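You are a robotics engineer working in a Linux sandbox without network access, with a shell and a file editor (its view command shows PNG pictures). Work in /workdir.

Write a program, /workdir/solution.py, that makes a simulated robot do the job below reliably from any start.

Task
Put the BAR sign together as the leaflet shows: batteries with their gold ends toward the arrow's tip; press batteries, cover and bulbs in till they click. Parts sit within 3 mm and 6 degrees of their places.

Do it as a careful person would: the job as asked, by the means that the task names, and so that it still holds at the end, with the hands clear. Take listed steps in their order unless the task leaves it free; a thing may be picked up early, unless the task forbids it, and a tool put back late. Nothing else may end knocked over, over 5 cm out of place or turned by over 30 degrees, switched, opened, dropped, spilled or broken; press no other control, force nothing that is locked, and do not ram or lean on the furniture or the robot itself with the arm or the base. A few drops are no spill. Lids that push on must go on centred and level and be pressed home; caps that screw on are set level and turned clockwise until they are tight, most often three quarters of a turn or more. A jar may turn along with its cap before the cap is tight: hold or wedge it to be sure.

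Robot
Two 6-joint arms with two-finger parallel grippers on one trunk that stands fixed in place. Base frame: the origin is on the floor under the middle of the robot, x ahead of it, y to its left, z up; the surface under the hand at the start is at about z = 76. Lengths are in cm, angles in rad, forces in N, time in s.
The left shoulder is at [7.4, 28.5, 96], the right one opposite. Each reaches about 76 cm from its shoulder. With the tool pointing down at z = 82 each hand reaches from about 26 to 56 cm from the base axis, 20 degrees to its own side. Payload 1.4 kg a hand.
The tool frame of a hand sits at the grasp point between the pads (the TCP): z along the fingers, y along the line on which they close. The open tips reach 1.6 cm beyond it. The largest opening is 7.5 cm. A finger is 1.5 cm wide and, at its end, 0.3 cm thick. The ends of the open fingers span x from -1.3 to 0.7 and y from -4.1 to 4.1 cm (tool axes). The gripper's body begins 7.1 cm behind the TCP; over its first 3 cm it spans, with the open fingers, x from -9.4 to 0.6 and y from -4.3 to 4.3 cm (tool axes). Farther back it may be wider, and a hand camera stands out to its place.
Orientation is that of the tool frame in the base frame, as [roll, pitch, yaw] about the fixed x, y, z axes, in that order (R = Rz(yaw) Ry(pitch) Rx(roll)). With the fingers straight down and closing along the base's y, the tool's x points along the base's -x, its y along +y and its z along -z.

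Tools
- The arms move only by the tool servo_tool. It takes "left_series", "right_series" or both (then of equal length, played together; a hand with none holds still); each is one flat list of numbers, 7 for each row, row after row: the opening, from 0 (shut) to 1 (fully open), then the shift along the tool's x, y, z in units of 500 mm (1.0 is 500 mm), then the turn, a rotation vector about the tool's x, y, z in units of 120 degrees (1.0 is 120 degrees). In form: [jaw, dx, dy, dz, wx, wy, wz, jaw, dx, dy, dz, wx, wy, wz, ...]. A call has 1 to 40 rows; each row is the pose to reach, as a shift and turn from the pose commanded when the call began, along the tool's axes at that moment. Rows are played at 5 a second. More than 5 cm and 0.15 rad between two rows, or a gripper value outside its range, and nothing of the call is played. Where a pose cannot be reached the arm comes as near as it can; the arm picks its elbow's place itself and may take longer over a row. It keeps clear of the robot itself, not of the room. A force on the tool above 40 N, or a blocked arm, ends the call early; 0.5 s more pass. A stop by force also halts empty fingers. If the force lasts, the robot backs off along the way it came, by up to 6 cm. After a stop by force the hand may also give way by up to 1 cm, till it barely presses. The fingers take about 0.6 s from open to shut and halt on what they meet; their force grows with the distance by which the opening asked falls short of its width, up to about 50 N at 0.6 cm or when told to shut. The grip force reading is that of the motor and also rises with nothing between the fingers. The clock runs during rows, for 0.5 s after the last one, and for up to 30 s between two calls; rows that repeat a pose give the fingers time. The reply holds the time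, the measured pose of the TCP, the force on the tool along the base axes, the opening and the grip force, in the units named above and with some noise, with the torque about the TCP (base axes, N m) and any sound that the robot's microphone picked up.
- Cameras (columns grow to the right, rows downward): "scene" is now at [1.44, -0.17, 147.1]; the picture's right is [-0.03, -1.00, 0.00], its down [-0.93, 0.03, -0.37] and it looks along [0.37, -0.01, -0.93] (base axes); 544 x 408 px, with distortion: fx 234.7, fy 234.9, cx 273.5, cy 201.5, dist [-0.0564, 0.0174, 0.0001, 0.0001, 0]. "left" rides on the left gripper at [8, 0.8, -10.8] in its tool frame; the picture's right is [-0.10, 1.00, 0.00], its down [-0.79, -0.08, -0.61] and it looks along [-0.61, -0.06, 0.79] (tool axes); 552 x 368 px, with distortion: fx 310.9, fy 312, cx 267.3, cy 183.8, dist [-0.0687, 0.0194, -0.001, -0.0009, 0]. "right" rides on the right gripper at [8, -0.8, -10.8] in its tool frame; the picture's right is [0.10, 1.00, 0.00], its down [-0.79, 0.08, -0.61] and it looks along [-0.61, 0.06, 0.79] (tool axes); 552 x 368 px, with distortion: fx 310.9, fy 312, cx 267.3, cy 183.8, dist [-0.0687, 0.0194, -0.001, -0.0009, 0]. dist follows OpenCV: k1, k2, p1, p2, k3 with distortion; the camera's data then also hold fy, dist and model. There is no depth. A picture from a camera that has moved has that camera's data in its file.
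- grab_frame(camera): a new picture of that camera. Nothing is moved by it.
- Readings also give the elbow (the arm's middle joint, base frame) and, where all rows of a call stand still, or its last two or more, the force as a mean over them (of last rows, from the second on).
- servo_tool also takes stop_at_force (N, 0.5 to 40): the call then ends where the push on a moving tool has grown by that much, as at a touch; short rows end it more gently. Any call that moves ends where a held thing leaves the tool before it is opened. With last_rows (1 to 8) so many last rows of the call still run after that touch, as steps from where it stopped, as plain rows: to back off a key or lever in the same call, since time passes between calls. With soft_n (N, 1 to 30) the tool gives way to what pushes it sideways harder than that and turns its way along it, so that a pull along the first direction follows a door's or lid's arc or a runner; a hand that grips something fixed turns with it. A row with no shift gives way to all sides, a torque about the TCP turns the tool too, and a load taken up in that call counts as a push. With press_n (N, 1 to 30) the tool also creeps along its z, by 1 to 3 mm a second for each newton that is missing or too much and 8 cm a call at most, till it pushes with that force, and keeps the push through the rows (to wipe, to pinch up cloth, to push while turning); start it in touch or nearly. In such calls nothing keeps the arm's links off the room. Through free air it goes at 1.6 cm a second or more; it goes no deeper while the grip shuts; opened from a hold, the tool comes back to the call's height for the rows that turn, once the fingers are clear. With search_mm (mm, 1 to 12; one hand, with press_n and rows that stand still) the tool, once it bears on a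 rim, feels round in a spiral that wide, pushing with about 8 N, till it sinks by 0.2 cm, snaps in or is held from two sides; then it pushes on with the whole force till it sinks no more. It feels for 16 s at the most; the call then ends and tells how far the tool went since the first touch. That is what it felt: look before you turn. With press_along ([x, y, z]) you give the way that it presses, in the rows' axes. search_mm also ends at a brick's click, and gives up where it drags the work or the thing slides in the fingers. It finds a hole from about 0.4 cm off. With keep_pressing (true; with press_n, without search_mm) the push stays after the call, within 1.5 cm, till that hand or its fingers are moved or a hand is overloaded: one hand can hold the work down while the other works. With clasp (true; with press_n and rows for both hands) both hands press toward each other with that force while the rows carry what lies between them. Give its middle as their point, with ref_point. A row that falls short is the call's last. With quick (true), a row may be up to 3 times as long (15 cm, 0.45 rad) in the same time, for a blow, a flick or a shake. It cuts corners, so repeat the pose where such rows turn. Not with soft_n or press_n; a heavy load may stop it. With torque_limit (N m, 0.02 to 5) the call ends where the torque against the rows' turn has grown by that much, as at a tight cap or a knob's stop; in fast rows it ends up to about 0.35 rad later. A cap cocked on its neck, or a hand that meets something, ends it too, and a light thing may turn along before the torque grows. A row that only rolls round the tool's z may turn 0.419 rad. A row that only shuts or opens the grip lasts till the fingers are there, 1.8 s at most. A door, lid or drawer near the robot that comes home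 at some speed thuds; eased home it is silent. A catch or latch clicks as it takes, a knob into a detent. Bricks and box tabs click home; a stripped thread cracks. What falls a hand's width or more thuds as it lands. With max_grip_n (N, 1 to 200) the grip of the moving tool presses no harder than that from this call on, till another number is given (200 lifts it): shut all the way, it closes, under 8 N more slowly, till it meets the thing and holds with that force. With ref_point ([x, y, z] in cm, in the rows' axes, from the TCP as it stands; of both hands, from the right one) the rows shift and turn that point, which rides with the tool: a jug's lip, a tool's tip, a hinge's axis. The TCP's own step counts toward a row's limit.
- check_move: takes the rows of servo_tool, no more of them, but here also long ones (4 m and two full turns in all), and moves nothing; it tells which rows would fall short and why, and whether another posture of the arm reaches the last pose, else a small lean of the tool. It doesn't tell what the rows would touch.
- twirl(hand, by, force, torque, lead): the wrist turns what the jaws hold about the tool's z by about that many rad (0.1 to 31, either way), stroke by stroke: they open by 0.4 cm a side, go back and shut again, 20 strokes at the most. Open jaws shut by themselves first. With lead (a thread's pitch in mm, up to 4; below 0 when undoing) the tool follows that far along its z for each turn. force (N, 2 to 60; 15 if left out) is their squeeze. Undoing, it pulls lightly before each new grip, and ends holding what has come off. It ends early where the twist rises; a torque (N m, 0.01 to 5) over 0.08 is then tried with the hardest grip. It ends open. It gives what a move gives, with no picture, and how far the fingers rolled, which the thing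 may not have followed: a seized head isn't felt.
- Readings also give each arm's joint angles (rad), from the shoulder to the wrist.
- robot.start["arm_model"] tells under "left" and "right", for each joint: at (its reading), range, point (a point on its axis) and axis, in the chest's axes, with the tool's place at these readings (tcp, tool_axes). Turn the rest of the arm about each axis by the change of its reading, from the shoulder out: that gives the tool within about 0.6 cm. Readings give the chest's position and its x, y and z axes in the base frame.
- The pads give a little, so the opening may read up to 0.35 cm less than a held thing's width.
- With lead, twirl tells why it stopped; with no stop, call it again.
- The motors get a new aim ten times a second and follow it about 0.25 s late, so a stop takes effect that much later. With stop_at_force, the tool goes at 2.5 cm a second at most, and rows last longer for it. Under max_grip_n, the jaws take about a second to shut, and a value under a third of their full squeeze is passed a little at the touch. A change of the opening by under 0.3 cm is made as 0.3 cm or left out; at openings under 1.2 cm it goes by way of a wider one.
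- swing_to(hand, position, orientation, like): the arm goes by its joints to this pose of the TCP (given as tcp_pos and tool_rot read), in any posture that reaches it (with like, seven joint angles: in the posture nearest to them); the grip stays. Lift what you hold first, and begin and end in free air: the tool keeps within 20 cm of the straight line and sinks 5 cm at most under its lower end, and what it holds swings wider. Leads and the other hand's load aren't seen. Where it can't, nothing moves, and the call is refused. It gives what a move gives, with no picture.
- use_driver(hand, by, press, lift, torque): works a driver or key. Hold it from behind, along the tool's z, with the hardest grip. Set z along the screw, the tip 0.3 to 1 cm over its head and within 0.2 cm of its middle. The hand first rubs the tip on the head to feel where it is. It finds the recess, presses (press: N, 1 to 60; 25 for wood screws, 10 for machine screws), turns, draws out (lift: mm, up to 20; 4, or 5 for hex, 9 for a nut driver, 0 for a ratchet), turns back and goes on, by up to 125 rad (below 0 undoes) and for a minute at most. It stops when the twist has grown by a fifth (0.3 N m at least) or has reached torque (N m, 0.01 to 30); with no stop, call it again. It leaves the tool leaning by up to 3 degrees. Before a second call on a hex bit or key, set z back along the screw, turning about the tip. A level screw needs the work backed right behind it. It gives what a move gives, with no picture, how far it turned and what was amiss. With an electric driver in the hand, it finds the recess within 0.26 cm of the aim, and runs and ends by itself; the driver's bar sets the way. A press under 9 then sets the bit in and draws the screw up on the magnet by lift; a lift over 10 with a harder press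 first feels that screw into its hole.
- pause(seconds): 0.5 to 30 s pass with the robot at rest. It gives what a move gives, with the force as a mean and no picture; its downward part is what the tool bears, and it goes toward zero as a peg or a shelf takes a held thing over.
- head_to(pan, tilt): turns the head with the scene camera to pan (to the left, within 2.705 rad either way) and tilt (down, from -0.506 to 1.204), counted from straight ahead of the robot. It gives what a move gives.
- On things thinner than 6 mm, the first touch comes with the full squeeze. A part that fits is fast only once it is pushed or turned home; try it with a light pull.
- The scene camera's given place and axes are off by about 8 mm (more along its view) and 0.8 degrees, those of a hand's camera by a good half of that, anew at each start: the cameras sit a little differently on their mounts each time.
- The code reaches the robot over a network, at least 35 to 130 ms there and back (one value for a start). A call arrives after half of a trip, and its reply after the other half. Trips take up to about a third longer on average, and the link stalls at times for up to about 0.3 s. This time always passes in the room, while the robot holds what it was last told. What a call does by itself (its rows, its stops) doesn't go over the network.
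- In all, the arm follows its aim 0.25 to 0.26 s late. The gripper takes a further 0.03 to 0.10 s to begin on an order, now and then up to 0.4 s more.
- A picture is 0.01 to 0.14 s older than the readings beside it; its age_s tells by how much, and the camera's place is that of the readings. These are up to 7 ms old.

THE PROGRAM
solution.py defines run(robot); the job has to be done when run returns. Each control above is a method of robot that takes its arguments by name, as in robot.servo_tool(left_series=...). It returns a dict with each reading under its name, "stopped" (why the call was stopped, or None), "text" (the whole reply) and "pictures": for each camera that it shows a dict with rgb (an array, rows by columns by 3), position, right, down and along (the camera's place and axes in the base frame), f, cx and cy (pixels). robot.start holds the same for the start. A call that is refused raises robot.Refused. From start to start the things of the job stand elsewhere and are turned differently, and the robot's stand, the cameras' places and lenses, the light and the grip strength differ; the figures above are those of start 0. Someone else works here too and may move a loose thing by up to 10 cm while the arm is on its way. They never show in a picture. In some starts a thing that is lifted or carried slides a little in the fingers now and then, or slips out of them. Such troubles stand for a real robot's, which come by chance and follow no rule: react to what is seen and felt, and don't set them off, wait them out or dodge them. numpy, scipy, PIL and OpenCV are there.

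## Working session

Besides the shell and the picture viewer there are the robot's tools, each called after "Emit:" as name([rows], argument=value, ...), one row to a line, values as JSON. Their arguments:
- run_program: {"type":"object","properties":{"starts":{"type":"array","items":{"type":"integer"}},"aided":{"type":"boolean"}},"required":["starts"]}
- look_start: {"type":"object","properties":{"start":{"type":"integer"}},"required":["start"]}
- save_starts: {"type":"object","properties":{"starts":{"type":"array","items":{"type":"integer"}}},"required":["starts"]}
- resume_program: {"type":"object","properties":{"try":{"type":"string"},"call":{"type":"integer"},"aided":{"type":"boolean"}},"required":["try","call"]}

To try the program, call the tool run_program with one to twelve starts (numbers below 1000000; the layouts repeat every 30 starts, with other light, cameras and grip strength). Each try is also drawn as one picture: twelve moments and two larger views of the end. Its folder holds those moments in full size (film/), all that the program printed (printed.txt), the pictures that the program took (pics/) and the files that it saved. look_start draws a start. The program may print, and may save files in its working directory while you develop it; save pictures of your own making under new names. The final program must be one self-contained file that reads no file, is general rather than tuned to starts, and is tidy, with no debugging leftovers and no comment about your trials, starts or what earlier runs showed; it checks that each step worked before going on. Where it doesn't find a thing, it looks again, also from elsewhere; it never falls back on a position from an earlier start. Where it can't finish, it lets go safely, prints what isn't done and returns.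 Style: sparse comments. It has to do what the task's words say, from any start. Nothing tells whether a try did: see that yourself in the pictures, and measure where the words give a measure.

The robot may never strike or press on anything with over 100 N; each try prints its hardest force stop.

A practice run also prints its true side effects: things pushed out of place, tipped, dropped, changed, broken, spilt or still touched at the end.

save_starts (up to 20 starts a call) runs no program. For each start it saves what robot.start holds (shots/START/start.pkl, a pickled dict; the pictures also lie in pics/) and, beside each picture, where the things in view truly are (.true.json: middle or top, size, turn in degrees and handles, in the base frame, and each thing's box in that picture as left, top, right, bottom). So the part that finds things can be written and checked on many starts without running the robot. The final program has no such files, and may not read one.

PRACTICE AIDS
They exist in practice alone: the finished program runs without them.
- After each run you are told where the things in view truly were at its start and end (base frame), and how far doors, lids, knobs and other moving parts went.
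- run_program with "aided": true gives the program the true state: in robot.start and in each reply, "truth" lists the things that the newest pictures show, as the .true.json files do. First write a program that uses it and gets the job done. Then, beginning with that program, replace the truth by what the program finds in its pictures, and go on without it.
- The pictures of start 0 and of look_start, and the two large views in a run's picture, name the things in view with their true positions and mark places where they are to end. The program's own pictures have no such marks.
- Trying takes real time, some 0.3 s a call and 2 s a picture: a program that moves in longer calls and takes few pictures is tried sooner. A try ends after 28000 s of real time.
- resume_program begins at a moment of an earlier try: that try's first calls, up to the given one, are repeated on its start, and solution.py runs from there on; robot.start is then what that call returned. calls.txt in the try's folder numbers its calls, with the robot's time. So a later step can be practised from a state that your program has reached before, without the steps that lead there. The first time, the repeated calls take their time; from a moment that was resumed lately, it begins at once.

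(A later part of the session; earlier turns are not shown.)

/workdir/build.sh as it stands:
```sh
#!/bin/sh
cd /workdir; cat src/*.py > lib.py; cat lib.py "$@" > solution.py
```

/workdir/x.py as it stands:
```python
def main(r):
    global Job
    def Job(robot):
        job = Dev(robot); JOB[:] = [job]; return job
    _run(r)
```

Emit:
resume_program(try="035_start64", call=99, aided=true)

```text
start 64: the program ran to its end; ended at 236 s after 36 calls; force stops 0; side effects: none; picture: runs/046_start64/film.png
truly, at the start (base frame, cm): cream letter tile middle [57.1, -20.1, 78.2], turned -66.0 degrees; yellow letter tile middle [58.2, -30.6, 78.2], turned 88.0 degrees; teal letter tile middle [57.5, -43.5, 78.2], turned 173.0 degrees; yellow globe bulb middle [43.9, -21.5, 79.9], turned -90.0 degrees; yellow globe bulb middle [49.7, -21.5, 79.9], turned -90.0 degrees; white globe bulb middle [43.9, -33.5, 79.9], turned -90.0 degrees; white globe bulb middle [49.7, -33.5, 79.9], turned -90.0 degrees; yellow globe bulb middle [49.7, -27.5, 79.9], turned -90.0 degrees; yellow globe bulb middle [49.7, -39.5, 79.9], turned -90.0 degrees; white globe bulb middle [43.9, -39.5, 79.9], turned -90.0 degrees; yellow globe bulb middle [43.9, -27.5, 79.9], turned -90.0 degrees; battery middle [42.2, 10.6, 77.9], turned -99.0 degrees; battery middle [40.7, 29.3, 77.9], turned -168.0 degrees; battery cover middle [71.0, -39.7, 78.2], turned 59.0 degrees; blunt pencil middle [42.5, -65.1, 76.4], turned -91.0 degrees; blunt pencil middle [44.7, -65.1, 76.4], turned -90.0 degrees
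truly, at the end (base frame, cm): cream letter tile middle [57.1, -20.1, 78.2], turned -66.0 degrees; yellow letter tile middle [34.4, -47.6, 77.0], turned 0.0 degrees; teal letter tile middle [57.5, -43.5, 78.2], turned 173.0 degrees; yellow globe bulb middle [43.9, -21.5, 79.9], turned -90.0 degrees; yellow globe bulb middle [49.7, -21.5, 79.9], turned -90.0 degrees; white globe bulb middle [43.9, -33.5, 79.9], turned -90.0 degrees; white globe bulb middle [49.7, -33.5, 79.9], turned -90.0 degrees; yellow globe bulb middle [49.7, -27.5, 79.9], turned -90.0 degrees; yellow globe bulb middle [49.7, -39.5, 79.9], turned -90.0 degrees; white globe bulb middle [43.9, -39.5, 79.9], turned -90.0 degrees; yellow globe bulb middle [43.9, -27.5, 79.9], turned -90.0 degrees; battery cover middle [56.0, 28.4, 80.1], turned 90.0 degrees; arrow sign middle [56.0, 14.9, 78.8], turned -90.0 degrees; folded booklet middle [51.0, 58.0, 76.1], turned 5.0 degrees; booklet stapler middle [79.5, 48.0, 79.1], turned -90.0 degrees; leaflet middle [82.9, 6.0, 89.3], turned -92.0 degrees
truly, parts that move: coin sorter crank turns from 0 (shut) to 360 (open) degrees: -0 at the start, -0 to -0 on the way, 0 at the end; coin tube rack slides from 0 (shut) to 40 (open) mm: -0 at the start, -0 to -0 on the way, 0 at the end
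```

Emit:
resume_program(try="032_start34", call=84, aided=true)

```text
start 34: the program ran to its end; ended at 377 s after 104 calls; force stops 0; side effects: none; picture: runs/047_start34/film.png
truly, at the start (base frame, cm): cream letter tile middle [57.1, -20.1, 78.2], turned -66.0 degrees; yellow letter tile middle [58.2, -30.6, 78.2], turned 88.0 degrees; teal letter tile middle [57.5, -43.5, 78.2], turned 173.0 degrees; yellow globe bulb middle [43.9, -21.5, 79.9], turned -90.0 degrees; yellow globe bulb middle [49.7, -21.5, 79.9], turned -90.0 degrees; white globe bulb middle [43.9, -33.5, 79.9], turned -90.0 degrees; white globe bulb middle [49.7, -33.5, 79.9], turned -90.0 degrees; yellow globe bulb middle [49.7, -27.5, 79.9], turned -90.0 degrees; yellow globe bulb middle [49.7, -39.5, 79.9], turned -90.0 degrees; white globe bulb middle [43.9, -39.5, 79.9], turned -90.0 degrees; yellow globe bulb middle [43.9, -27.5, 79.9], turned -90.0 degrees; battery middle [42.2, 10.6, 77.9], turned -99.0 degrees; battery middle [40.7, 29.3, 77.9], turned -168.0 degrees; battery cover middle [71.0, -39.7, 78.2], turned 59.0 degrees; blunt pencil middle [42.5, -65.1, 76.4], turned -91.0 degrees; arrow sign middle [56.0, 14.9, 78.8], turned -90.0 degrees
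truly, at the end (base frame, cm): cream letter tile middle [57.1, -20.1, 78.2], turned -66.0 degrees; yellow letter tile middle [34.7, -47.7, 77.0], turned 23.0 degrees; teal letter tile middle [57.5, -43.5, 78.2], turned 173.0 degrees; yellow globe bulb middle [43.9, -21.5, 79.9], turned -90.0 degrees; yellow globe bulb middle [49.7, -21.5, 79.9], turned -90.0 degrees; white globe bulb middle [43.9, -33.5, 79.9], turned -90.0 degrees; white globe bulb middle [49.7, -33.5, 79.9], turned -90.0 degrees; yellow globe bulb middle [49.7, -27.5, 79.9], turned -90.0 degrees; yellow globe bulb middle [49.7, -39.5, 79.9], turned -90.0 degrees; white globe bulb middle [43.9, -39.5, 79.9], turned -90.0 degrees; yellow globe bulb middle [43.9, -27.5, 79.9], turned -90.0 degrees; battery cover middle [56.0, 28.4, 80.1], turned 90.0 degrees; arrow sign middle [56.0, 14.9, 78.8], turned -90.0 degrees; folded booklet middle [51.0, 58.0, 76.1], turned 5.0 degrees; booklet stapler middle [79.5, 48.0, 79.1], turned -90.0 degrees; leaflet middle [82.9, 6.0, 89.3], turned -92.0 degrees
truly, parts that move: coin tube rack slides from 0 (shut) to 40 (open) mm: -0 at the start, -0 to -0 on the way, 0 at the end; coin sorter crank turns from 0 (shut) to 360 (open) degrees: -0 at the start, -0 to -0 on the way, -0 at the end
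```

```bash
cd /workdir && for r in 046_start64 047_start34; do echo == $r; grep -v "AUDIT\|board\|REVIEW\|spot tile\|obs \|ADVANCE" runs/$r/out.txt | cut -c1-130 | head -34; done
```

```text
== 046_start64
99  plan cover 17.3 right tilt 51 span 7.0 direct False
101  spot cover 77/0.94 [ 71.21 -37.8   78.43] y58 t17 T[71.0, -39.7, 78.1] y59 t15
103   landed [0.03 0.15 0.43]
106   held 58/0.77 d[-0.31  0.21  0.23] [-1.1 -4.8 -0.1] w6.59 at [0.17 0.21 3.35]
106  set down 
108   held 52/0.69 d[-0.02  0.01  0.04] [ 0.1 -0.   0.1] w6.59 at [0.15 0.22 3.39]
114  spot cover 82/1.00 [35.08 13.59 76.97] y1 t0 T[34.8, 12.2, 77.0] y-179 t0
114  plan cover 1.7 left tilt 0 span 5.9 direct True
117  spot cover 78/0.95 [34.95 13.7  77.25] y2 t1 T[34.8, 12.2, 77.0] y-179 t0
118   landed [-0.04  0.06  0.01]
121   held 55/1.00 d[-0.05 -0.   -0.13] [ 0.6 -0.1  0.3] w5.81 at [ 0.02 -0.    1.29]
    130 servo l 5  [56.07 28.27 81.01] F [-0.8 -0.3 15.2] w 5.81  snap
130   pressed True
== 047_start34
86  plan cover None
86  FREE cover
89   landed [ 0.07 -0.09  0.1 ]
92   held 80/1.00 d[-0.1  -0.02  0.03] [ 0.2 -0.1 -0.3] w4.29 at [ 0.27 -0.02  1.54]
92  set down aside
94   held 81/1.00 d[-0.01  0.    0.01] [-0.1 -0.  -0. ] w4.29 at [ 0.26 -0.02  1.56]
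100  plan cover 15.3 right tilt 51 span 7.0 direct False
102  spot cover 73/0.89 [ 70.89 -39.72  78.49] y58 t15 T[71.0, -39.7, 78.1] y59 t15
104   landed [0.47 0.03 1.29]
Trying again: a finger met something.
109  spot cover 82/1.00 [ 71.07 -40.05  78.25] y-122 t16 T[71.0, -39.7, 78.1] y59 t15
111  plan cover 20.4 right tilt 51 span 7.0 direct False
113  spot cover 76/0.93 [ 70.85 -39.66  78.5 ] y-122 t15 T[71.0, -39.7, 78.1] y59 t15
115   landed [0.24 0.04 0.5 ]
Trying again: a finger met something.
120  spot cover 82/1.00 [ 71.03 -40.02  78.34] y-122 t16 T[71.0, -39.7, 78.1] y59 t15
122  plan cover 25.2 right tilt 56 span 6.8 direct False
124  spot cover 67/0.82 [ 71.16 -39.96  78.25] y-121 t15 T[71.0, -39.7, 78.1] y59 t15
126   landed [ 0.34 -0.02  0.53]
Trying again: a finger met something.
131  spot cover 81/0.99 [ 71.07 -39.99  78.35] y-122 t16 T[71.1, -39.8, 78.1] y59 t15
133  plan cover 27.9 right tilt 56 span 6.8 direct False
135  spot cover 64/0.78 [ 70.81 -40.04  78.37] y-122 t16 T[71.1, -39.8, 78.1] y59 t15
136   landed [ 0.01  0.07 -0.08]
    138 servo r 3  [ 69.2  -38.37  82.1 ] F [ 0.   0.3 -0.6] w 0.0 stopped in row 3 (right hand): the held thing left the tool [re
Trying again: the right arm was stopped.
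145  spot cover 70/0.99 [ 70.07 -40.21  78.36] y72 t1 T[70.2, -39.9, 78.2] y73 t0
147  plan cover 11.5 right tilt 49 span 7.0 direct False
149  spot cover 81/1.00 [ 70.1  -39.9   78.54] y72 t0 T[70.2, -39.9, 78.2] y73 t0
151   landed [-0.    0.   -0.11]
154   held 48/0.92 d[-0.05 -0.04  0.16] [1.6 1.4 0.7] w6.64 at [ 0.26 -0.04  1.34]
154  set down 
156   held 49/0.94 d[-0.01  0.01  0.02] [-0.4  0.2 -0.1] w6.64 at [ 0.26 -0.03  1.37]
162  spot cover 65/0.84 [35.39 10.71 77.14] y113 t0 T[34.7, 10.7, 77.0] y114 t0
```

```bash
cd /workdir && cp -r src src_bak_047 && ./build.sh dev.py x.py
```

```text
(no output)
```

Emit:
run_program(starts=[63,67,70,71,72,73,74,76,77,79,91,94], aided=true)

```text
start 63: the program ran to its end; ended at 979 s after 527 calls; force stops 0; side effects: none; picture: runs/048_start63/film.png
truly, at the start (base frame, cm): cream letter tile middle [63.5, -23.7, 78.2], turned 165.0 degrees; yellow letter tile middle [70.8, -23.8, 78.2], turned 82.0 degrees; teal letter tile middle [71.1, -30.6, 78.2], turned 9.0 degrees; yellow globe bulb middle [48.9, -16.5, 79.9], turned -90.0 degrees; yellow globe bulb middle [54.7, -16.5, 79.9], turned -90.0 degrees; white globe bulb middle [48.9, -28.5, 79.9], turned -90.0 degrees; white globe bulb middle [54.7, -28.5, 79.9], turned -90.0 degrees; yellow globe bulb middle [54.7, -22.5, 79.9], turned -90.0 degrees; yellow globe bulb middle [54.7, -34.5, 79.9], turned -90.0 degrees; white globe bulb middle [48.9, -34.5, 79.9], turned -90.0 degrees; yellow globe bulb middle [48.9, -22.5, 79.9], turned -90.0 degrees; battery middle [42.3, 19.4, 76.7], turned 114.0 degrees; battery middle [40.1, 32.9, 76.7], turned -144.0 degrees; battery cover middle [70.3, -39.4, 78.2], turned 102.0 degrees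; blunt pencil middle [47.5, -60.1, 76.4], turned -91.0 degrees; blunt pencil middle [49.7, -60.1, 76.4], turned -90.0 degrees
truly, at the end (base frame, cm): cream letter tile middle [60.9, 25.9, 80.0], turned -90.0 degrees; yellow letter tile middle [60.9, 20.5, 80.0], turned -90.0 degrees; teal letter tile middle [60.9, 15.1, 80.0], turned -90.0 degrees; yellow globe bulb middle [67.0, 10.5, 81.2], turned -59.0 degrees; yellow globe bulb middle [61.0, 5.1, 81.2], turned -75.0 degrees; white globe bulb middle [66.0, 20.1, 81.2], turned -13.0 degrees; white globe bulb middle [56.0, 20.1, 81.2], turned -45.0 degrees; yellow globe bulb middle [55.0, 10.5, 81.2], turned -44.0 degrees; yellow globe bulb middle [56.0, 28.6, 81.2], turned -14.0 degrees; white globe bulb middle [61.0, 9.9, 81.2], turned -14.0 degrees; yellow globe bulb middle [66.0, 28.6, 81.2], turned 1.0 degrees; battery cover middle [61.0, 33.4, 80.1], turned 90.0 degrees; teal t-shirt middle [34.1, 73.9, 79.1], its own corners (two of the hem, then the upper outer ends) [[30.9, 72.8, 76.9], [33.5, 72.1, 76.1], [39.9, 65.3, 76.1], [31.4, 83.9, 76.2]], the middle of its top edge [38.5, 75.6, 76.2], 21% lying open; blunt pencil middle [47.5, -60.1, 76.4], turned -91.0 degrees; blunt pencil middle [49.7, -60.1, 76.4], turned -90.0 degrees; top right desk drawer middle [35.5, -52.0, 59.5], slid to 0.0 (shut 0.0, open 29.7)
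truly, parts that move: coin tube rack slides from 0 (shut) to 40 (open) mm: -0 at the start, -0 to -0 on the way, -0 at the end; coin sorter crank turns from 0 (shut) to 360 (open) degrees: -0 at the start, -0 to -0 on the way, -0 at the end; top right desk drawer slides from 0 (shut) to 297 (open) mm: 0 at the start, 0 to 0 on the way, 0 at the end

start 67: the program ran to its end; ended at 1069 s after 538 calls; force stops 0; side effects: none; picture: runs/048_start67/film.png
truly, at the start (base frame, cm): cream letter tile middle [70.7, -33.7, 78.2], turned 162.0 degrees; yellow letter tile middle [66.3, -24.7, 78.2], turned 138.0 degrees; teal letter tile middle [60.8, -36.7, 78.2], turned -34.0 degrees; yellow globe bulb middle [48.9, -26.5, 79.9], turned -90.0 degrees; yellow globe bulb middle [54.7, -26.5, 79.9], turned -90.0 degrees; white globe bulb middle [48.9, -38.5, 79.9], turned -90.0 degrees; white globe bulb middle [54.7, -38.5, 79.9], turned -90.0 degrees; yellow globe bulb middle [54.7, -32.5, 79.9], turned -90.0 degrees; yellow globe bulb middle [54.7, -44.5, 79.9], turned -90.0 degrees; yellow globe bulb middle [48.9, -32.5, 79.9], turned -90.0 degrees; battery middle [41.4, 9.0, 76.7], turned 140.0 degrees; battery middle [43.3, 19.9, 76.7], turned -58.0 degrees; battery cover middle [71.3, -42.0, 78.2], turned -90.0 degrees; arrow sign middle [61.0, 9.9, 78.8], turned -90.0 degrees; green project board middle [60.5, -10.5, 77.5], turned -90.0 degrees
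truly, at the end (base frame, cm): cream letter tile middle [60.9, 15.9, 80.0], turned -90.0 degrees; yellow letter tile middle [60.9, 10.6, 80.0], turned -90.0 degrees; teal letter tile middle [60.9, 5.2, 80.0], turned -90.0 degrees; yellow globe bulb middle [65.9, 18.6, 81.2], turned -28.0 degrees; yellow globe bulb middle [55.0, 0.5, 81.2], turned -59.0 degrees; white globe bulb middle [66.0, 10.1, 81.2], turned 153.0 degrees; white globe bulb middle [56.0, 10.1, 81.2], turned -2.0 degrees; yellow globe bulb middle [55.9, 18.6, 81.2], turned 2.0 degrees; yellow globe bulb middle [67.0, 0.5, 81.2], turned 18.0 degrees; white globe bulb middle [61.0, -0.1, 81.2], turned -13.0 degrees; yellow globe bulb middle [61.0, -4.9, 81.2], turned -89.0 degrees; battery cover middle [60.9, 23.4, 80.1], turned -90.0 degrees; teal t-shirt middle [34.1, 63.9, 79.1], its own corners (two of the hem, then the upper outer ends) [[30.9, 62.8, 76.9], [33.5, 62.1, 76.1], [39.9, 55.3, 76.1], [31.4, 73.9, 76.2]], the middle of its top edge [38.5, 65.6, 76.2], 21% lying open; folded booklet middle [56.0, 53.0, 76.1], turned 5.0 degrees; blunt pencil middle [47.5, -70.1, 76.4], turned -91.0 degrees; top left desk drawer middle [35.5, 59.6, 59.5], slid to 0.0 (shut 0.0, open 29.7)
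truly, parts that move: coin tube rack slides from 0 (shut) to 40 (open) mm: -0 at the start, -0 to -0 on the way, -0 at the end; coin sorter crank turns from 0 (shut) to 360 (open) degrees: -0 at the start, -0 to -0 on the way, -0 at the end; top left desk drawer slides from 0 (shut) to 297 (open) mm: 0 at the start, 0 to 0 on the way, 0 at the end; stapler arm turns from 0 (shut) to 12 (open) degrees: -0 at the start, -0 to -0 on the way, -0 at the end; top right desk drawer slides from 0 (shut) to 297 (open) mm: 0 at the start, 0 to 0 on the way, 0 at the end

start 70: the program ran to its end; ended at 1000 s after 523 calls; force stops 0; side effects: none; picture: runs/048_start70/film.png
truly, at the start (base frame, cm): cream letter tile middle [60.8, -29.1, 78.2], turned 36.0 degrees; yellow letter tile middle [66.1, -17.3, 78.2], turned 74.0 degrees; teal letter tile middle [61.8, -36.5, 78.2], turned 95.0 degrees; yellow globe bulb middle [48.9, -16.5, 79.9], turned -90.0 degrees; yellow globe bulb middle [54.7, -16.5, 79.9], turned -90.0 degrees; white globe bulb middle [48.9, -28.5, 79.9], turned -90.0 degrees; white globe bulb middle [54.7, -28.5, 79.9], turned -90.0 degrees; yellow globe bulb middle [54.7, -22.5, 79.9], turned -90.0 degrees; yellow globe bulb middle [54.7, -34.5, 79.9], turned -90.0 degrees; white globe bulb middle [48.9, -34.5, 79.9], turned -90.0 degrees; yellow globe bulb middle [48.9, -22.5, 79.9], turned -90.0 degrees; battery middle [40.4, 13.2, 76.7], turned -39.0 degrees; battery middle [41.9, 37.9, 76.7], turned -158.0 degrees; battery cover middle [70.2, -26.3, 78.2], turned -110.0 degrees; blunt pencil middle [47.5, -60.1, 76.4], turned -91.0 degrees; blunt pencil middle [49.7, -60.1, 76.4], turned -90.0 degrees
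truly, at the end (base frame, cm): cream letter tile middle [60.9, 25.9, 80.0], turned -90.0 degrees; yellow letter tile middle [60.9, 20.5, 80.0], turned -90.0 degrees; teal letter tile middle [60.9, 15.1, 80.0], turned -90.0 degrees; yellow globe bulb middle [65.9, 28.6, 81.2], turned -45.0 degrees; yellow globe bulb middle [55.0, 10.5, 81.2], turned -29.0 degrees; white globe bulb middle [65.9, 20.1, 81.2], turned 4.0 degrees; white globe bulb middle [55.9, 20.1, 81.2], turned -60.0 degrees; yellow globe bulb middle [67.0, 10.5, 81.2], turned -178.0 degrees; yellow globe bulb middle [55.9, 28.6, 81.2], turned 1.0 degrees; white globe bulb middle [61.0, 9.9, 81.2], turned -178.0 degrees; yellow globe bulb middle [61.0, 5.1, 81.2], turned -30.0 degrees; battery cover middle [60.9, 33.4, 80.1], turned -90.0 degrees; teal t-shirt middle [34.1, 73.9, 79.1], its own corners (two of the hem, then the upper outer ends) [[30.9, 72.8, 76.9], [33.5, 72.1, 76.1], [39.9, 65.3, 76.1], [31.4, 83.9, 76.2]], the middle of its top edge [38.5, 75.6, 76.2], 21% lying open; blunt pencil middle [47.5, -60.1, 76.4], turned -91.0 degrees; blunt pencil middle [49.7, -60.1, 76.4], turned -90.0 degrees; top right desk drawer middle [35.5, -52.0, 59.5], slid to 0.0 (shut 0.0, open 29.7)
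truly, parts that move: coin tube rack slides from 0 (shut) to 40 (open) mm: -0 at the start, -0 to -0 on the way, -0 at the end; coin sorter crank turns from 0 (shut) to 360 (open) degrees: -0 at the start, -0 to -0 on the way, -0 at the end; top right desk drawer slides from 0 (shut) to 297 (open) mm: 0 at the start, 0 to 0 on the way, 0 at the end

start 71: the program ran to its end; ended at 919 s after 497 calls; force stops 0; side effects: none; picture: runs/048_start71/film.png
truly, at the start (base frame, cm): cream letter tile middle [60.6, -32.2, 78.2], turned -66.0 degrees; yellow letter tile middle [70.8, -17.4, 78.2], turned -7.0 degrees; teal letter tile middle [62.6, -40.3, 77.9], turned -20.0 degrees; yellow globe bulb middle [48.9, -16.5, 79.9], turned -90.0 degrees; yellow globe bulb middle [54.7, -16.5, 79.9], turned -90.0 degrees; white globe bulb middle [48.9, -28.5, 79.9], turned -90.0 degrees; white globe bulb middle [54.7, -28.5, 79.9], turned -90.0 degrees; yellow globe bulb middle [54.7, -22.5, 79.9], turned -90.0 degrees; yellow globe bulb middle [54.7, -34.5, 79.9], turned -90.0 degrees; white globe bulb middle [48.9, -34.5, 79.9], turned -90.0 degrees; yellow globe bulb middle [48.9, -22.5, 79.9], turned -90.0 degrees; battery middle [41.8, 23.4, 76.7], turned -139.0 degrees; battery middle [40.6, 28.1, 76.7], turned 50.0 degrees; battery cover middle [69.9, -26.8, 78.2], turned -17.0 degrees; blunt pencil middle [47.5, -60.1, 76.4], turned -91.0 degrees; blunt pencil middle [49.7, -60.1, 76.4], turned -90.0 degrees
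truly, at the end (base frame, cm): cream letter tile middle [61.0, 25.8, 80.0], turned -90.0 degrees; yellow letter tile middle [61.0, 20.5, 80.0], turned -90.0 degrees; teal letter tile middle [61.0, 15.1, 80.0], turned -90.0 degrees; yellow globe bulb middle [67.0, 10.5, 81.2], turned -59.0 degrees; yellow globe bulb middle [61.0, 5.1, 81.2], turned -75.0 degrees; white globe bulb middle [66.0, 20.1, 81.2], turned 154.0 degrees; white globe bulb middle [56.0, 20.1, 81.2], turned 45.0 degrees; yellow globe bulb middle [55.0, 10.5, 81.2], turned -75.0 degrees; yellow globe bulb middle [56.0, 28.6, 81.2], turned 44.0 degrees; white globe bulb middle [61.0, 9.9, 81.2], turned -178.0 degrees; yellow globe bulb middle [66.0, 28.6, 81.2], turned -29.0 degrees; battery cover middle [61.0, 33.4, 80.1], turned 90.0 degrees; teal t-shirt middle [34.1, 73.9, 79.1], its own corners (two of the hem, then the upper outer ends) [[30.9, 72.8, 76.9], [33.5, 72.2, 76.1], [39.9, 65.3, 76.1], [31.4, 83.9, 76.2]], the middle of its top edge [38.4, 75.6, 76.2], 21% lying open; blunt pencil middle [47.5, -60.1, 76.4], turned -91.0 degrees; blunt pencil middle [49.7, -60.1, 76.4], turned -90.0 degrees; top right desk drawer middle [35.5, -52.0, 59.5], slid to 0.0 (shut 0.0, open 29.7)
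truly, parts that move: coin tube rack slides from 0 (shut) to 40 (open) mm: -0 at the start, -0 to -0 on the way, -0 at the end; coin sorter crank turns from 0 (shut) to 360 (open) degrees: -0 at the start, -0 to -0 on the way, -0 at the end; top right desk drawer slides from 0 (shut) to 297 (open) mm: 0 at the start, 0 to 0 on the way, 0 at the end

start 72: the program ran to its end; ended at 1006 s after 534 calls; force stops 0; side effects: none; picture: runs/048_start72/film.png
truly, at the start (base frame, cm): cream letter tile middle [61.4, -16.0, 78.2], turned -128.0 degrees; yellow letter tile middle [71.8, -15.3, 78.2], turned 160.0 degrees; teal letter tile middle [64.8, -38.9, 78.2], turned 3.0 degrees; yellow globe bulb middle [48.9, -16.5, 79.9], turned -90.0 degrees; yellow globe bulb middle [54.7, -16.5, 79.9], turned -90.0 degrees; white globe bulb middle [48.9, -28.5, 79.9], turned -90.0 degrees; white globe bulb middle [54.7, -28.5, 79.9], turned -90.0 degrees; yellow globe bulb middle [54.7, -22.5, 79.9], turned -90.0 degrees; yellow globe bulb middle [54.7, -34.5, 79.9], turned -90.0 degrees; white globe bulb middle [48.9, -34.5, 79.9], turned -90.0 degrees; yellow globe bulb middle [48.9, -22.5, 79.9], turned -90.0 degrees; battery middle [46.3, 20.7, 77.9], turned 68.0 degrees; battery middle [41.0, 34.9, 76.7], turned -175.0 degrees; battery cover middle [73.7, -35.5, 78.2], turned -102.0 degrees; blunt pencil middle [47.5, -60.1, 76.4], turned -91.0 degrees; blunt pencil middle [49.7, -60.1, 76.4], turned -90.0 degrees
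truly, at the end (base frame, cm): cream letter tile middle [60.9, 25.8, 80.0], turned -90.0 degrees; yellow letter tile middle [60.9, 20.5, 80.0], turned -90.0 degrees; teal letter tile middle [60.9, 15.1, 80.0], turned -90.0 degrees; yellow globe bulb middle [67.0, 10.5, 81.2], turned -45.0 degrees; yellow globe bulb middle [61.0, 5.1, 81.2], turned -75.0 degrees; white globe bulb middle [66.0, 20.1, 81.2], turned -66.0 degrees; white globe bulb middle [56.0, 20.1, 81.2], turned -30.0 degrees; yellow globe bulb middle [55.0, 10.5, 81.2], turned -45.0 degrees; yellow globe bulb middle [56.0, 28.6, 81.2], turned 15.0 degrees; white globe bulb middle [61.0, 9.9, 81.2], turned -44.0 degrees; yellow globe bulb middle [66.0, 28.6, 81.2], turned -178.0 degrees; battery cover middle [61.0, 33.4, 80.1], turned -90.0 degrees; teal t-shirt middle [34.1, 73.9, 79.1], its own corners (two of the hem, then the upper outer ends) [[30.9, 72.8, 76.9], [33.5, 72.1, 76.1], [39.9, 65.3, 76.1], [31.4, 83.9, 76.2]], the middle of its top edge [38.5, 75.6, 76.2], 21% lying open; blunt pencil middle [47.5, -60.1, 76.4], turned -91.0 degrees; blunt pencil middle [49.7, -60.1, 76.4], turned -90.0 degrees; top right desk drawer middle [35.5, -52.0, 59.5], slid to 0.0 (shut 0.0, open 29.7)
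truly, parts that move: coin tube rack slides from 0 (shut) to 40 (open) mm: -0 at the start, -0 to -0 on the way, -0 at the end; coin sorter crank turns from 0 (shut) to 360 (open) degrees: -0 at the start, -0 to -0 on the way, -0 at the end; top right desk drawer slides from 0 (shut) to 297 (open) mm: 0 at the start, 0 to 0 on the way, 0 at the end

start 73: the program ran to its end; ended at 1003 s after 541 calls; force stops 0; side effects: none; picture: runs/048_start73/film.png
truly, at the start (base frame, cm): cream letter tile middle [58.8, -19.8, 78.2], turned 132.0 degrees; yellow letter tile middle [67.2, -31.0, 78.2], turned -88.0 degrees; teal letter tile middle [46.0, -44.9, 77.9], turned 90.0 degrees; yellow globe bulb middle [43.9, -21.5, 79.9], turned -90.0 degrees; yellow globe bulb middle [49.7, -21.5, 79.9], turned -90.0 degrees; white globe bulb middle [43.9, -33.5, 79.9], turned -90.0 degrees; white globe bulb middle [49.7, -33.5, 79.9], turned -90.0 degrees; yellow globe bulb middle [49.7, -27.5, 79.9], turned -90.0 degrees; yellow globe bulb middle [49.7, -39.5, 79.9], turned -90.0 degrees; white globe bulb middle [43.9, -39.5, 79.9], turned -90.0 degrees; yellow globe bulb middle [43.9, -27.5, 79.9], turned -90.0 degrees; battery middle [41.9, 12.0, 77.9], turned -108.0 degrees; battery middle [37.9, 28.1, 76.7], turned -129.0 degrees; battery cover middle [65.0, -41.2, 78.2], turned -6.0 degrees; blunt pencil middle [42.5, -65.1, 76.4], turned -91.0 degrees; blunt pencil middle [44.7, -65.1, 76.4], turned -90.0 degrees
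truly, at the end (base frame, cm): cream letter tile middle [56.0, 20.9, 80.0], turned -90.0 degrees; yellow letter tile middle [56.0, 15.5, 80.0], turned -90.0 degrees; teal letter tile middle [56.0, 10.1, 80.0], turned -90.0 degrees; yellow globe bulb middle [62.0, 5.5, 81.2], turned -30.0 degrees; yellow globe bulb middle [56.0, 0.0, 81.2], turned -59.0 degrees; white globe bulb middle [61.0, 15.1, 81.2], turned 21.0 degrees; white globe bulb middle [51.0, 15.0, 81.2], turned -13.0 degrees; yellow globe bulb middle [50.0, 5.4, 81.2], turned -57.0 degrees; yellow globe bulb middle [51.0, 23.5, 81.2], turned -11.0 degrees; white globe bulb middle [56.0, 4.8, 81.2], turned 0.0 degrees; yellow globe bulb middle [61.0, 23.6, 81.2], turned -18.0 degrees; battery cover middle [56.0, 28.3, 80.1], turned 90.0 degrees; teal t-shirt middle [29.1, 68.9, 79.1], its own corners (two of the hem, then the upper outer ends) [[25.9, 67.8, 76.9], [28.5, 67.1, 76.1], [34.9, 60.3, 76.1], [26.4, 78.9, 76.2]], the middle of its top edge [33.5, 70.6, 76.2], 21% lying open; blunt pencil middle [42.5, -65.1, 76.4], turned -91.0 degrees; blunt pencil middle [44.7, -65.1, 76.4], turned -90.0 degrees; folded booklet middle [51.0, 58.0, 76.1], turned 5.0 degrees
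truly, parts that move: coin tube rack slides from 0 (shut) to 40 (open) mm: -0 at the start, -0 to -0 on the way, -0 at the end; coin sorter crank turns from 0 (shut) to 360 (open) degrees: -0 at the start, -0 to -0 on the way, -0 at the end

start 74: the program ran to its end; ended at 933 s after 501 calls; force stops 0; side effects: none; picture: runs/048_start74/film.png
truly, at the start (base frame, cm): cream letter tile middle [60.8, -34.2, 78.2], turned 110.0 degrees; yellow letter tile middle [60.5, -24.7, 78.2], turned 66.0 degrees; teal letter tile middle [55.8, -50.1, 77.9], turned -101.0 degrees; yellow globe bulb middle [48.9, -26.5, 79.9], turned -90.0 degrees; yellow globe bulb middle [54.7, -26.5, 79.9], turned -90.0 degrees; white globe bulb middle [48.9, -38.5, 79.9], turned -90.0 degrees; white globe bulb middle [54.7, -38.5, 79.9], turned -90.0 degrees; yellow globe bulb middle [54.7, -32.5, 79.9], turned -90.0 degrees; yellow globe bulb middle [54.7, -44.5, 79.9], turned -90.0 degrees; white globe bulb middle [48.9, -44.5, 79.9], turned -90.0 degrees; yellow globe bulb middle [48.9, -32.5, 79.9], turned -90.0 degrees; battery middle [42.7, 8.6, 76.7], turned -146.0 degrees; battery middle [43.0, 15.4, 76.7], turned 47.0 degrees; battery cover middle [71.3, -42.0, 78.2], turned -90.0 degrees; blunt pencil middle [47.5, -70.1, 76.4], turned -91.0 degrees; blunt pencil middle [49.7, -70.1, 76.4], turned -90.0 degrees
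truly, at the end (base frame, cm): cream letter tile middle [60.9, 15.9, 80.0], turned -90.0 degrees; yellow letter tile middle [60.9, 10.5, 80.0], turned -90.0 degrees; teal letter tile middle [60.9, 5.1, 80.0], turned -90.0 degrees; yellow globe bulb middle [66.8, 0.5, 81.2], turned -15.0 degrees; yellow globe bulb middle [60.8, -4.9, 81.2], turned -75.0 degrees; white globe bulb middle [60.8, -0.1, 81.2], turned -76.0 degrees; white globe bulb middle [65.9, 10.1, 81.2], turned -15.0 degrees; yellow globe bulb middle [54.8, 0.5, 81.2], turned -45.0 degrees; yellow globe bulb middle [55.9, 18.6, 81.2], turned -1.0 degrees; white globe bulb middle [55.9, 10.1, 81.2], turned 0.0 degrees; yellow globe bulb middle [65.9, 18.6, 81.2], turned -15.0 degrees; battery cover middle [61.0, 23.4, 80.1], turned 90.0 degrees; teal t-shirt middle [34.1, 63.9, 79.1], its own corners (two of the hem, then the upper outer ends) [[30.9, 62.8, 76.9], [33.5, 62.1, 76.1], [39.9, 55.3, 76.1], [31.4, 73.9, 76.2]], the middle of its top edge [38.5, 65.6, 76.2], 21% lying open; folded booklet middle [56.0, 53.0, 76.1], turned 5.0 degrees; top left desk drawer middle [35.5, 59.6, 59.5], slid to 0.0 (shut 0.0, open 29.7); blunt pencil middle [47.5, -70.1, 76.4], turned -91.0 degrees
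truly, parts that move: coin tube rack slides from 0 (shut) to 40 (open) mm: -0 at the start, -0 to -0 on the way, -0 at the end; coin sorter crank turns from 0 (shut) to 360 (open) degrees: -0 at the start, -0 to -0 on the way, -0 at the end; top left desk drawer slides from 0 (shut) to 297 (open) mm: 0 at the start, 0 to 0 on the way, 0 at the end

start 76: the program ran to its end; ended at 929 s after 499 calls; force stops 0; side effects: none; picture: runs/048_start76/film.png
truly, at the start (base frame, cm): cream letter tile middle [63.0, -22.8, 78.2], turned -90.0 degrees; yellow letter tile middle [64.6, -13.8, 78.2], turned -126.0 degrees; teal letter tile middle [62.4, -31.4, 78.2], turned -124.0 degrees; yellow globe bulb middle [48.9, -16.5, 79.9], turned -90.0 degrees; yellow globe bulb middle [54.7, -16.5, 79.9], turned -90.0 degrees; white globe bulb middle [48.9, -28.5, 79.9], turned -90.0 degrees; white globe bulb middle [54.7, -28.5, 79.9], turned -90.0 degrees; yellow globe bulb middle [54.7, -22.5, 79.9], turned -90.0 degrees; yellow globe bulb middle [54.7, -34.5, 79.9], turned -90.0 degrees; white globe bulb middle [48.9, -34.5, 79.9], turned -90.0 degrees; yellow globe bulb middle [48.9, -22.5, 79.9], turned -90.0 degrees; battery middle [38.9, 24.3, 76.7], turned 162.0 degrees; battery middle [41.3, 30.3, 76.7], turned -100.0 degrees; battery cover middle [74.1, -36.8, 78.1], turned -178.0 degrees; blunt pencil middle [47.5, -60.1, 76.4], turned -91.0 degrees; blunt pencil middle [49.7, -60.1, 76.4], turned -90.0 degrees
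truly, at the end (base frame, cm): cream letter tile middle [61.0, 25.9, 80.0], turned -90.0 degrees; yellow letter tile middle [60.9, 20.5, 80.0], turned -90.0 degrees; teal letter tile middle [60.9, 15.1, 80.0], turned -90.0 degrees; yellow globe bulb middle [67.0, 10.5, 81.2], turned -29.0 degrees; yellow globe bulb middle [60.9, 5.1, 81.2], turned -74.0 degrees; white globe bulb middle [66.0, 20.1, 81.2], turned 1.0 degrees; white globe bulb middle [56.0, 20.1, 81.2], turned -44.0 degrees; yellow globe bulb middle [55.0, 10.5, 81.2], turned -44.0 degrees; yellow globe bulb middle [56.0, 28.6, 81.2], turned 0.0 degrees; white globe bulb middle [61.0, 9.9, 81.2], turned 0.0 degrees; yellow globe bulb middle [66.0, 28.6, 81.2], turned 45.0 degrees; battery cover middle [61.0, 33.4, 80.1], turned -90.0 degrees; teal t-shirt middle [34.1, 73.9, 79.1], its own corners (two of the hem, then the upper outer ends) [[30.9, 72.8, 76.9], [33.5, 72.1, 76.1], [39.9, 65.3, 76.1], [31.4, 83.9, 76.2]], the middle of its top edge [38.5, 75.6, 76.2], 21% lying open; blunt pencil middle [47.5, -60.1, 76.4], turned -91.0 degrees; blunt pencil middle [49.7, -60.1, 76.4], turned -90.0 degrees; top right desk drawer middle [35.5, -52.0, 59.5], slid to 0.0 (shut 0.0, open 29.7)
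truly, parts that move: coin tube rack slides from 0 (shut) to 40 (open) mm: -0 at the start, -0 to -0 on the way, -0 at the end; coin sorter crank turns from 0 (shut) to 360 (open) degrees: -0 at the start, -0 to -0 on the way, -0 at the end; top right desk drawer slides from 0 (shut) to 297 (open) mm: 0 at the start, 0 to 0 on the way, 0 at the end

start 77: the program ran to its end; ended at 843 s after 470 calls; force stops 0; side effects: none; picture: runs/048_start77/film.png
truly, at the start (base frame, cm): cream letter tile middle [56.7, -32.0, 78.2], turned -90.0 degrees; yellow letter tile middle [65.0, -26.1, 78.2], turned -18.0 degrees; teal letter tile middle [57.4, -20.2, 78.2], turned 44.0 degrees; yellow globe bulb middle [43.9, -21.5, 79.9], turned -90.0 degrees; yellow globe bulb middle [49.7, -21.5, 79.9], turned -90.0 degrees; white globe bulb middle [43.9, -33.5, 79.9], turned -90.0 degrees; white globe bulb middle [49.7, -33.5, 79.9], turned -90.0 degrees; yellow globe bulb middle [49.7, -27.5, 79.9], turned -90.0 degrees; yellow globe bulb middle [49.7, -39.5, 79.9], turned -90.0 degrees; white globe bulb middle [43.9, -39.5, 79.9], turned -90.0 degrees; yellow globe bulb middle [43.9, -27.5, 79.9], turned -90.0 degrees; battery middle [37.2, 17.0, 76.7], turned -13.0 degrees; battery middle [34.4, 19.9, 76.7], turned -29.0 degrees; battery cover middle [63.3, -43.4, 78.2], turned -98.0 degrees; blunt pencil middle [42.5, -65.1, 76.4], turned -91.0 degrees; blunt pencil middle [44.7, -65.1, 76.4], turned -90.0 degrees
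truly, at the end (base frame, cm): cream letter tile middle [55.9, 20.8, 80.0], turned -90.0 degrees; yellow letter tile middle [55.9, 15.5, 80.0], turned -90.0 degrees; teal letter tile middle [55.9, 10.1, 80.0], turned -90.0 degrees; yellow globe bulb middle [61.9, 5.4, 81.2], turned -44.0 degrees; yellow globe bulb middle [56.0, 0.0, 81.2], turned -74.0 degrees; white globe bulb middle [60.9, 15.0, 81.2], turned 3.0 degrees; white globe bulb middle [50.9, 15.0, 81.2], turned -29.0 degrees; yellow globe bulb middle [49.9, 5.4, 81.2], turned -43.0 degrees; yellow globe bulb middle [50.9, 23.5, 81.2], turned -28.0 degrees; white globe bulb middle [55.9, 4.8, 81.2], turned 1.0 degrees; yellow globe bulb middle [60.9, 23.5, 81.2], turned -13.0 degrees; battery cover middle [55.8, 28.3, 80.1], turned -90.0 degrees; teal t-shirt middle [29.1, 68.9, 79.1], its own corners (two of the hem, then the upper outer ends) [[25.9, 67.8, 76.9], [28.5, 67.1, 76.1], [34.9, 60.3, 76.1], [26.4, 78.9, 76.2]], the middle of its top edge [33.5, 70.6, 76.2], 21% lying open; blunt pencil middle [42.5, -65.1, 76.4], turned -91.0 degrees; blunt pencil middle [44.7, -65.1, 76.4], turned -90.0 degrees; folded booklet middle [51.0, 58.0, 76.1], turned 5.0 degrees
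truly, parts that move: coin tube rack slides from 0 (shut) to 40 (open) mm: -0 at the start, -0 to -0 on the way, -0 at the end; coin sorter crank turns from 0 (shut) to 360 (open) degrees: -0 at the start, -0 to -0 on the way, -0 at the end

start 79: the program ran to its end; ended at 986 s after 529 calls; force stops 0; side effects: none; picture: runs/048_start79/film.png
truly, at the start (base frame, cm): cream letter tile middle [61.6, -22.5, 78.2], turned 66.0 degrees; yellow letter tile middle [71.0, -17.3, 78.2], turned -19.0 degrees; teal letter tile middle [61.7, -35.0, 78.2], turned -90.0 degrees; yellow globe bulb middle [48.9, -16.5, 79.9], turned -90.0 degrees; yellow globe bulb middle [54.7, -16.5, 79.9], turned -90.0 degrees; white globe bulb middle [48.9, -28.5, 79.9], turned -90.0 degrees; white globe bulb middle [54.7, -28.5, 79.9], turned -90.0 degrees; yellow globe bulb middle [54.7, -22.5, 79.9], turned -90.0 degrees; yellow globe bulb middle [54.7, -34.5, 79.9], turned -90.0 degrees; white globe bulb middle [48.9, -34.5, 79.9], turned -90.0 degrees; yellow globe bulb middle [48.9, -22.5, 79.9], turned -90.0 degrees; battery middle [42.3, 15.7, 76.7], turned -44.0 degrees; battery middle [41.9, 27.8, 76.7], turned -45.0 degrees; battery cover middle [74.5, -32.9, 78.2], turned 95.0 degrees; blunt pencil middle [47.5, -60.1, 76.4], turned -91.0 degrees; blunt pencil middle [49.7, -60.1, 76.4], turned -90.0 degrees
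truly, at the end (base frame, cm): cream letter tile middle [60.9, 25.9, 80.0], turned -90.0 degrees; yellow letter tile middle [60.9, 20.5, 80.0], turned -90.0 degrees; teal letter tile middle [60.9, 15.1, 80.0], turned -90.0 degrees; yellow globe bulb middle [66.9, 10.5, 81.2], turned -60.0 degrees; yellow globe bulb middle [60.8, 5.1, 81.2], turned -60.0 degrees; white globe bulb middle [65.9, 20.1, 81.2], turned 18.0 degrees; white globe bulb middle [55.9, 20.1, 81.2], turned 2.0 degrees; yellow globe bulb middle [54.9, 10.5, 81.2], turned -44.0 degrees; yellow globe bulb middle [55.9, 28.6, 81.2], turned -14.0 degrees; white globe bulb middle [60.9, 9.9, 81.2], turned 3.0 degrees; yellow globe bulb middle [65.9, 28.6, 81.2], turned 2.0 degrees; battery cover middle [60.9, 33.4, 80.1], turned -91.0 degrees; teal t-shirt middle [34.1, 73.9, 79.1], its own corners (two of the hem, then the upper outer ends) [[30.9, 72.8, 76.9], [33.5, 72.1, 76.1], [39.9, 65.3, 76.1], [31.4, 83.9, 76.2]], the middle of its top edge [38.5, 75.6, 76.2], 21% lying open; blunt pencil middle [47.5, -60.1, 76.4], turned -91.0 degrees; blunt pencil middle [49.7, -60.1, 76.4], turned -90.0 degrees; top right desk drawer middle [35.5, -52.0, 59.5], slid to 0.0 (shut 0.0, open 29.7)
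truly, parts that move: coin tube rack slides from 0 (shut) to 40 (open) mm: -0 at the start, -0 to -0 on the way, -0 at the end; coin sorter crank turns from 0 (shut) to 360 (open) degrees: -0 at the start, -0 to -0 on the way, -0 at the end; top right desk drawer slides from 0 (shut) to 297 (open) mm: 0 at the start, 0 to 0 on the way, 0 at the end

start 91: the program ran to its end; ended at 983 s after 513 calls; force stops 0; side effects: none; picture: runs/048_start91/film.png
truly, at the start (base frame, cm): cream letter tile middle [64.0, -18.9, 78.2], turned -102.0 degrees; yellow letter tile middle [72.0, -14.2, 78.2], turned 94.0 degrees; teal letter tile middle [63.6, -32.8, 78.2], turned 106.0 degrees; yellow globe bulb middle [48.9, -16.5, 79.9], turned -90.0 degrees; yellow globe bulb middle [54.7, -16.5, 79.9], turned -90.0 degrees; white globe bulb middle [48.9, -28.5, 79.9], turned -90.0 degrees; white globe bulb middle [54.7, -28.5, 79.9], turned -90.0 degrees; yellow globe bulb middle [54.7, -22.5, 79.9], turned -90.0 degrees; yellow globe bulb middle [54.7, -34.5, 79.9], turned -90.0 degrees; white globe bulb middle [48.9, -34.5, 79.9], turned -90.0 degrees; yellow globe bulb middle [48.9, -22.5, 79.9], turned -90.0 degrees; battery middle [42.7, 15.1, 76.7], turned -28.0 degrees; battery middle [45.5, 30.6, 77.9], turned 145.0 degrees; battery cover middle [76.8, -33.9, 77.9], turned 85.0 degrees; blunt pencil middle [47.5, -60.1, 76.4], turned -91.0 degrees; blunt pencil middle [49.7, -60.1, 76.4], turned -90.0 degrees
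truly, at the end (base frame, cm): cream letter tile middle [61.0, 26.0, 80.0], turned -90.0 degrees; yellow letter tile middle [61.0, 20.6, 80.0], turned -90.0 degrees; teal letter tile middle [61.0, 15.2, 80.0], turned -90.0 degrees; yellow globe bulb middle [67.0, 10.6, 81.2], turned -60.0 degrees; yellow globe bulb middle [61.1, 5.2, 81.2], turned -75.0 degrees; white globe bulb middle [66.0, 20.2, 81.2], turned -29.0 degrees; white globe bulb middle [56.0, 20.2, 81.2], turned -29.0 degrees; yellow globe bulb middle [55.0, 10.6, 81.2], turned -76.0 degrees; yellow globe bulb middle [56.0, 28.7, 81.2], turned -14.0 degrees; white globe bulb middle [61.0, 10.0, 81.2], turned 16.0 degrees; yellow globe bulb middle [66.0, 28.7, 81.2], turned 16.0 degrees; battery cover middle [61.0, 33.5, 80.1], turned 90.0 degrees; teal t-shirt middle [34.1, 73.9, 79.1], its own corners (two of the hem, then the upper outer ends) [[30.9, 72.8, 76.9], [33.5, 72.2, 76.1], [39.9, 65.3, 76.1], [31.4, 83.9, 76.2]], the middle of its top edge [38.4, 75.6, 76.2], 21% lying open; blunt pencil middle [47.5, -60.1, 76.4], turned -91.0 degrees; blunt pencil middle [49.7, -60.1, 76.4], turned -90.0 degrees; top right desk drawer middle [35.5, -52.0, 59.5], slid to 0.0 (shut 0.0, open 29.7)
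truly, parts that move: coin tube rack slides from 0 (shut) to 40 (open) mm: -0 at the start, -0 to -0 on the way, -0 at the end; coin sorter crank turns from 0 (shut) to 360 (open) degrees: -0 at the start, -0 to -0 on the way, -0 at the end; top right desk drawer slides from 0 (shut) to 297 (open) mm: 0 at the start, 0 to 0 on the way, 0 at the end

start 94: the program ran to its end; ended at 937 s after 523 calls; force stops 0; side effects: none; picture: runs/048_start94/film.png
truly, at the start (base frame, cm): cream letter tile middle [57.1, -20.1, 78.2], turned -66.0 degrees; yellow letter tile middle [58.2, -30.6, 78.2], turned 88.0 degrees; teal letter tile middle [57.5, -43.5, 78.2], turned 173.0 degrees; yellow globe bulb middle [43.9, -21.5, 79.9], turned -90.0 degrees; yellow globe bulb middle [49.7, -21.5, 79.9], turned -90.0 degrees; white globe bulb middle [43.9, -33.5, 79.9], turned -90.0 degrees; white globe bulb middle [49.7, -33.5, 79.9], turned -90.0 degrees; yellow globe bulb middle [49.7, -27.5, 79.9], turned -90.0 degrees; yellow globe bulb middle [49.7, -39.5, 79.9], turned -90.0 degrees; white globe bulb middle [43.9, -39.5, 79.9], turned -90.0 degrees; yellow globe bulb middle [43.9, -27.5, 79.9], turned -90.0 degrees; battery middle [42.2, 10.6, 77.9], turned -99.0 degrees; battery middle [40.7, 29.3, 77.9], turned -168.0 degrees; battery cover middle [71.0, -39.7, 78.2], turned 59.0 degrees; blunt pencil middle [42.5, -65.1, 76.4], turned -91.0 degrees; blunt pencil middle [44.7, -65.1, 76.4], turned -90.0 degrees
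truly, at the end (base frame, cm): cream letter tile middle [55.9, 20.9, 80.0], turned -90.0 degrees; yellow letter tile middle [55.9, 15.5, 80.0], turned -90.0 degrees; teal letter tile middle [56.0, 10.1, 80.0], turned -90.0 degrees; yellow globe bulb middle [62.0, 5.5, 81.2], turned -29.0 degrees; yellow globe bulb middle [56.0, 0.1, 81.2], turned -91.0 degrees; white globe bulb middle [61.0, 15.1, 81.2], turned -179.0 degrees; white globe bulb middle [51.0, 15.1, 81.2], turned -15.0 degrees; yellow globe bulb middle [50.0, 5.5, 81.2], turned -44.0 degrees; yellow globe bulb middle [51.0, 23.6, 81.2], turned -60.0 degrees; white globe bulb middle [56.0, 4.9, 81.2], turned -14.0 degrees; yellow globe bulb middle [61.0, 23.6, 81.2], turned -162.0 degrees; battery cover middle [56.0, 28.4, 80.1], turned 90.0 degrees; teal t-shirt middle [29.1, 68.9, 79.1], its own corners (two of the hem, then the upper outer ends) [[25.9, 67.8, 76.9], [28.5, 67.1, 76.1], [34.9, 60.3, 76.1], [26.4, 78.9, 76.2]], the middle of its top edge [33.5, 70.6, 76.2], 21% lying open; blunt pencil middle [42.5, -65.1, 76.4], turned -91.0 degrees; blunt pencil middle [44.7, -65.1, 76.4], turned -90.0 degrees; folded booklet middle [51.0, 58.0, 76.1], turned 5.0 degrees
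truly, parts that move: coin tube rack slides from 0 (shut) to 40 (open) mm: -0 at the start, -0 to -0 on the way, 0 at the end; coin sorter crank turns from 0 (shut) to 360 (open) degrees: -0 at the start, -0 to -0 on the way, -0 at the end
```

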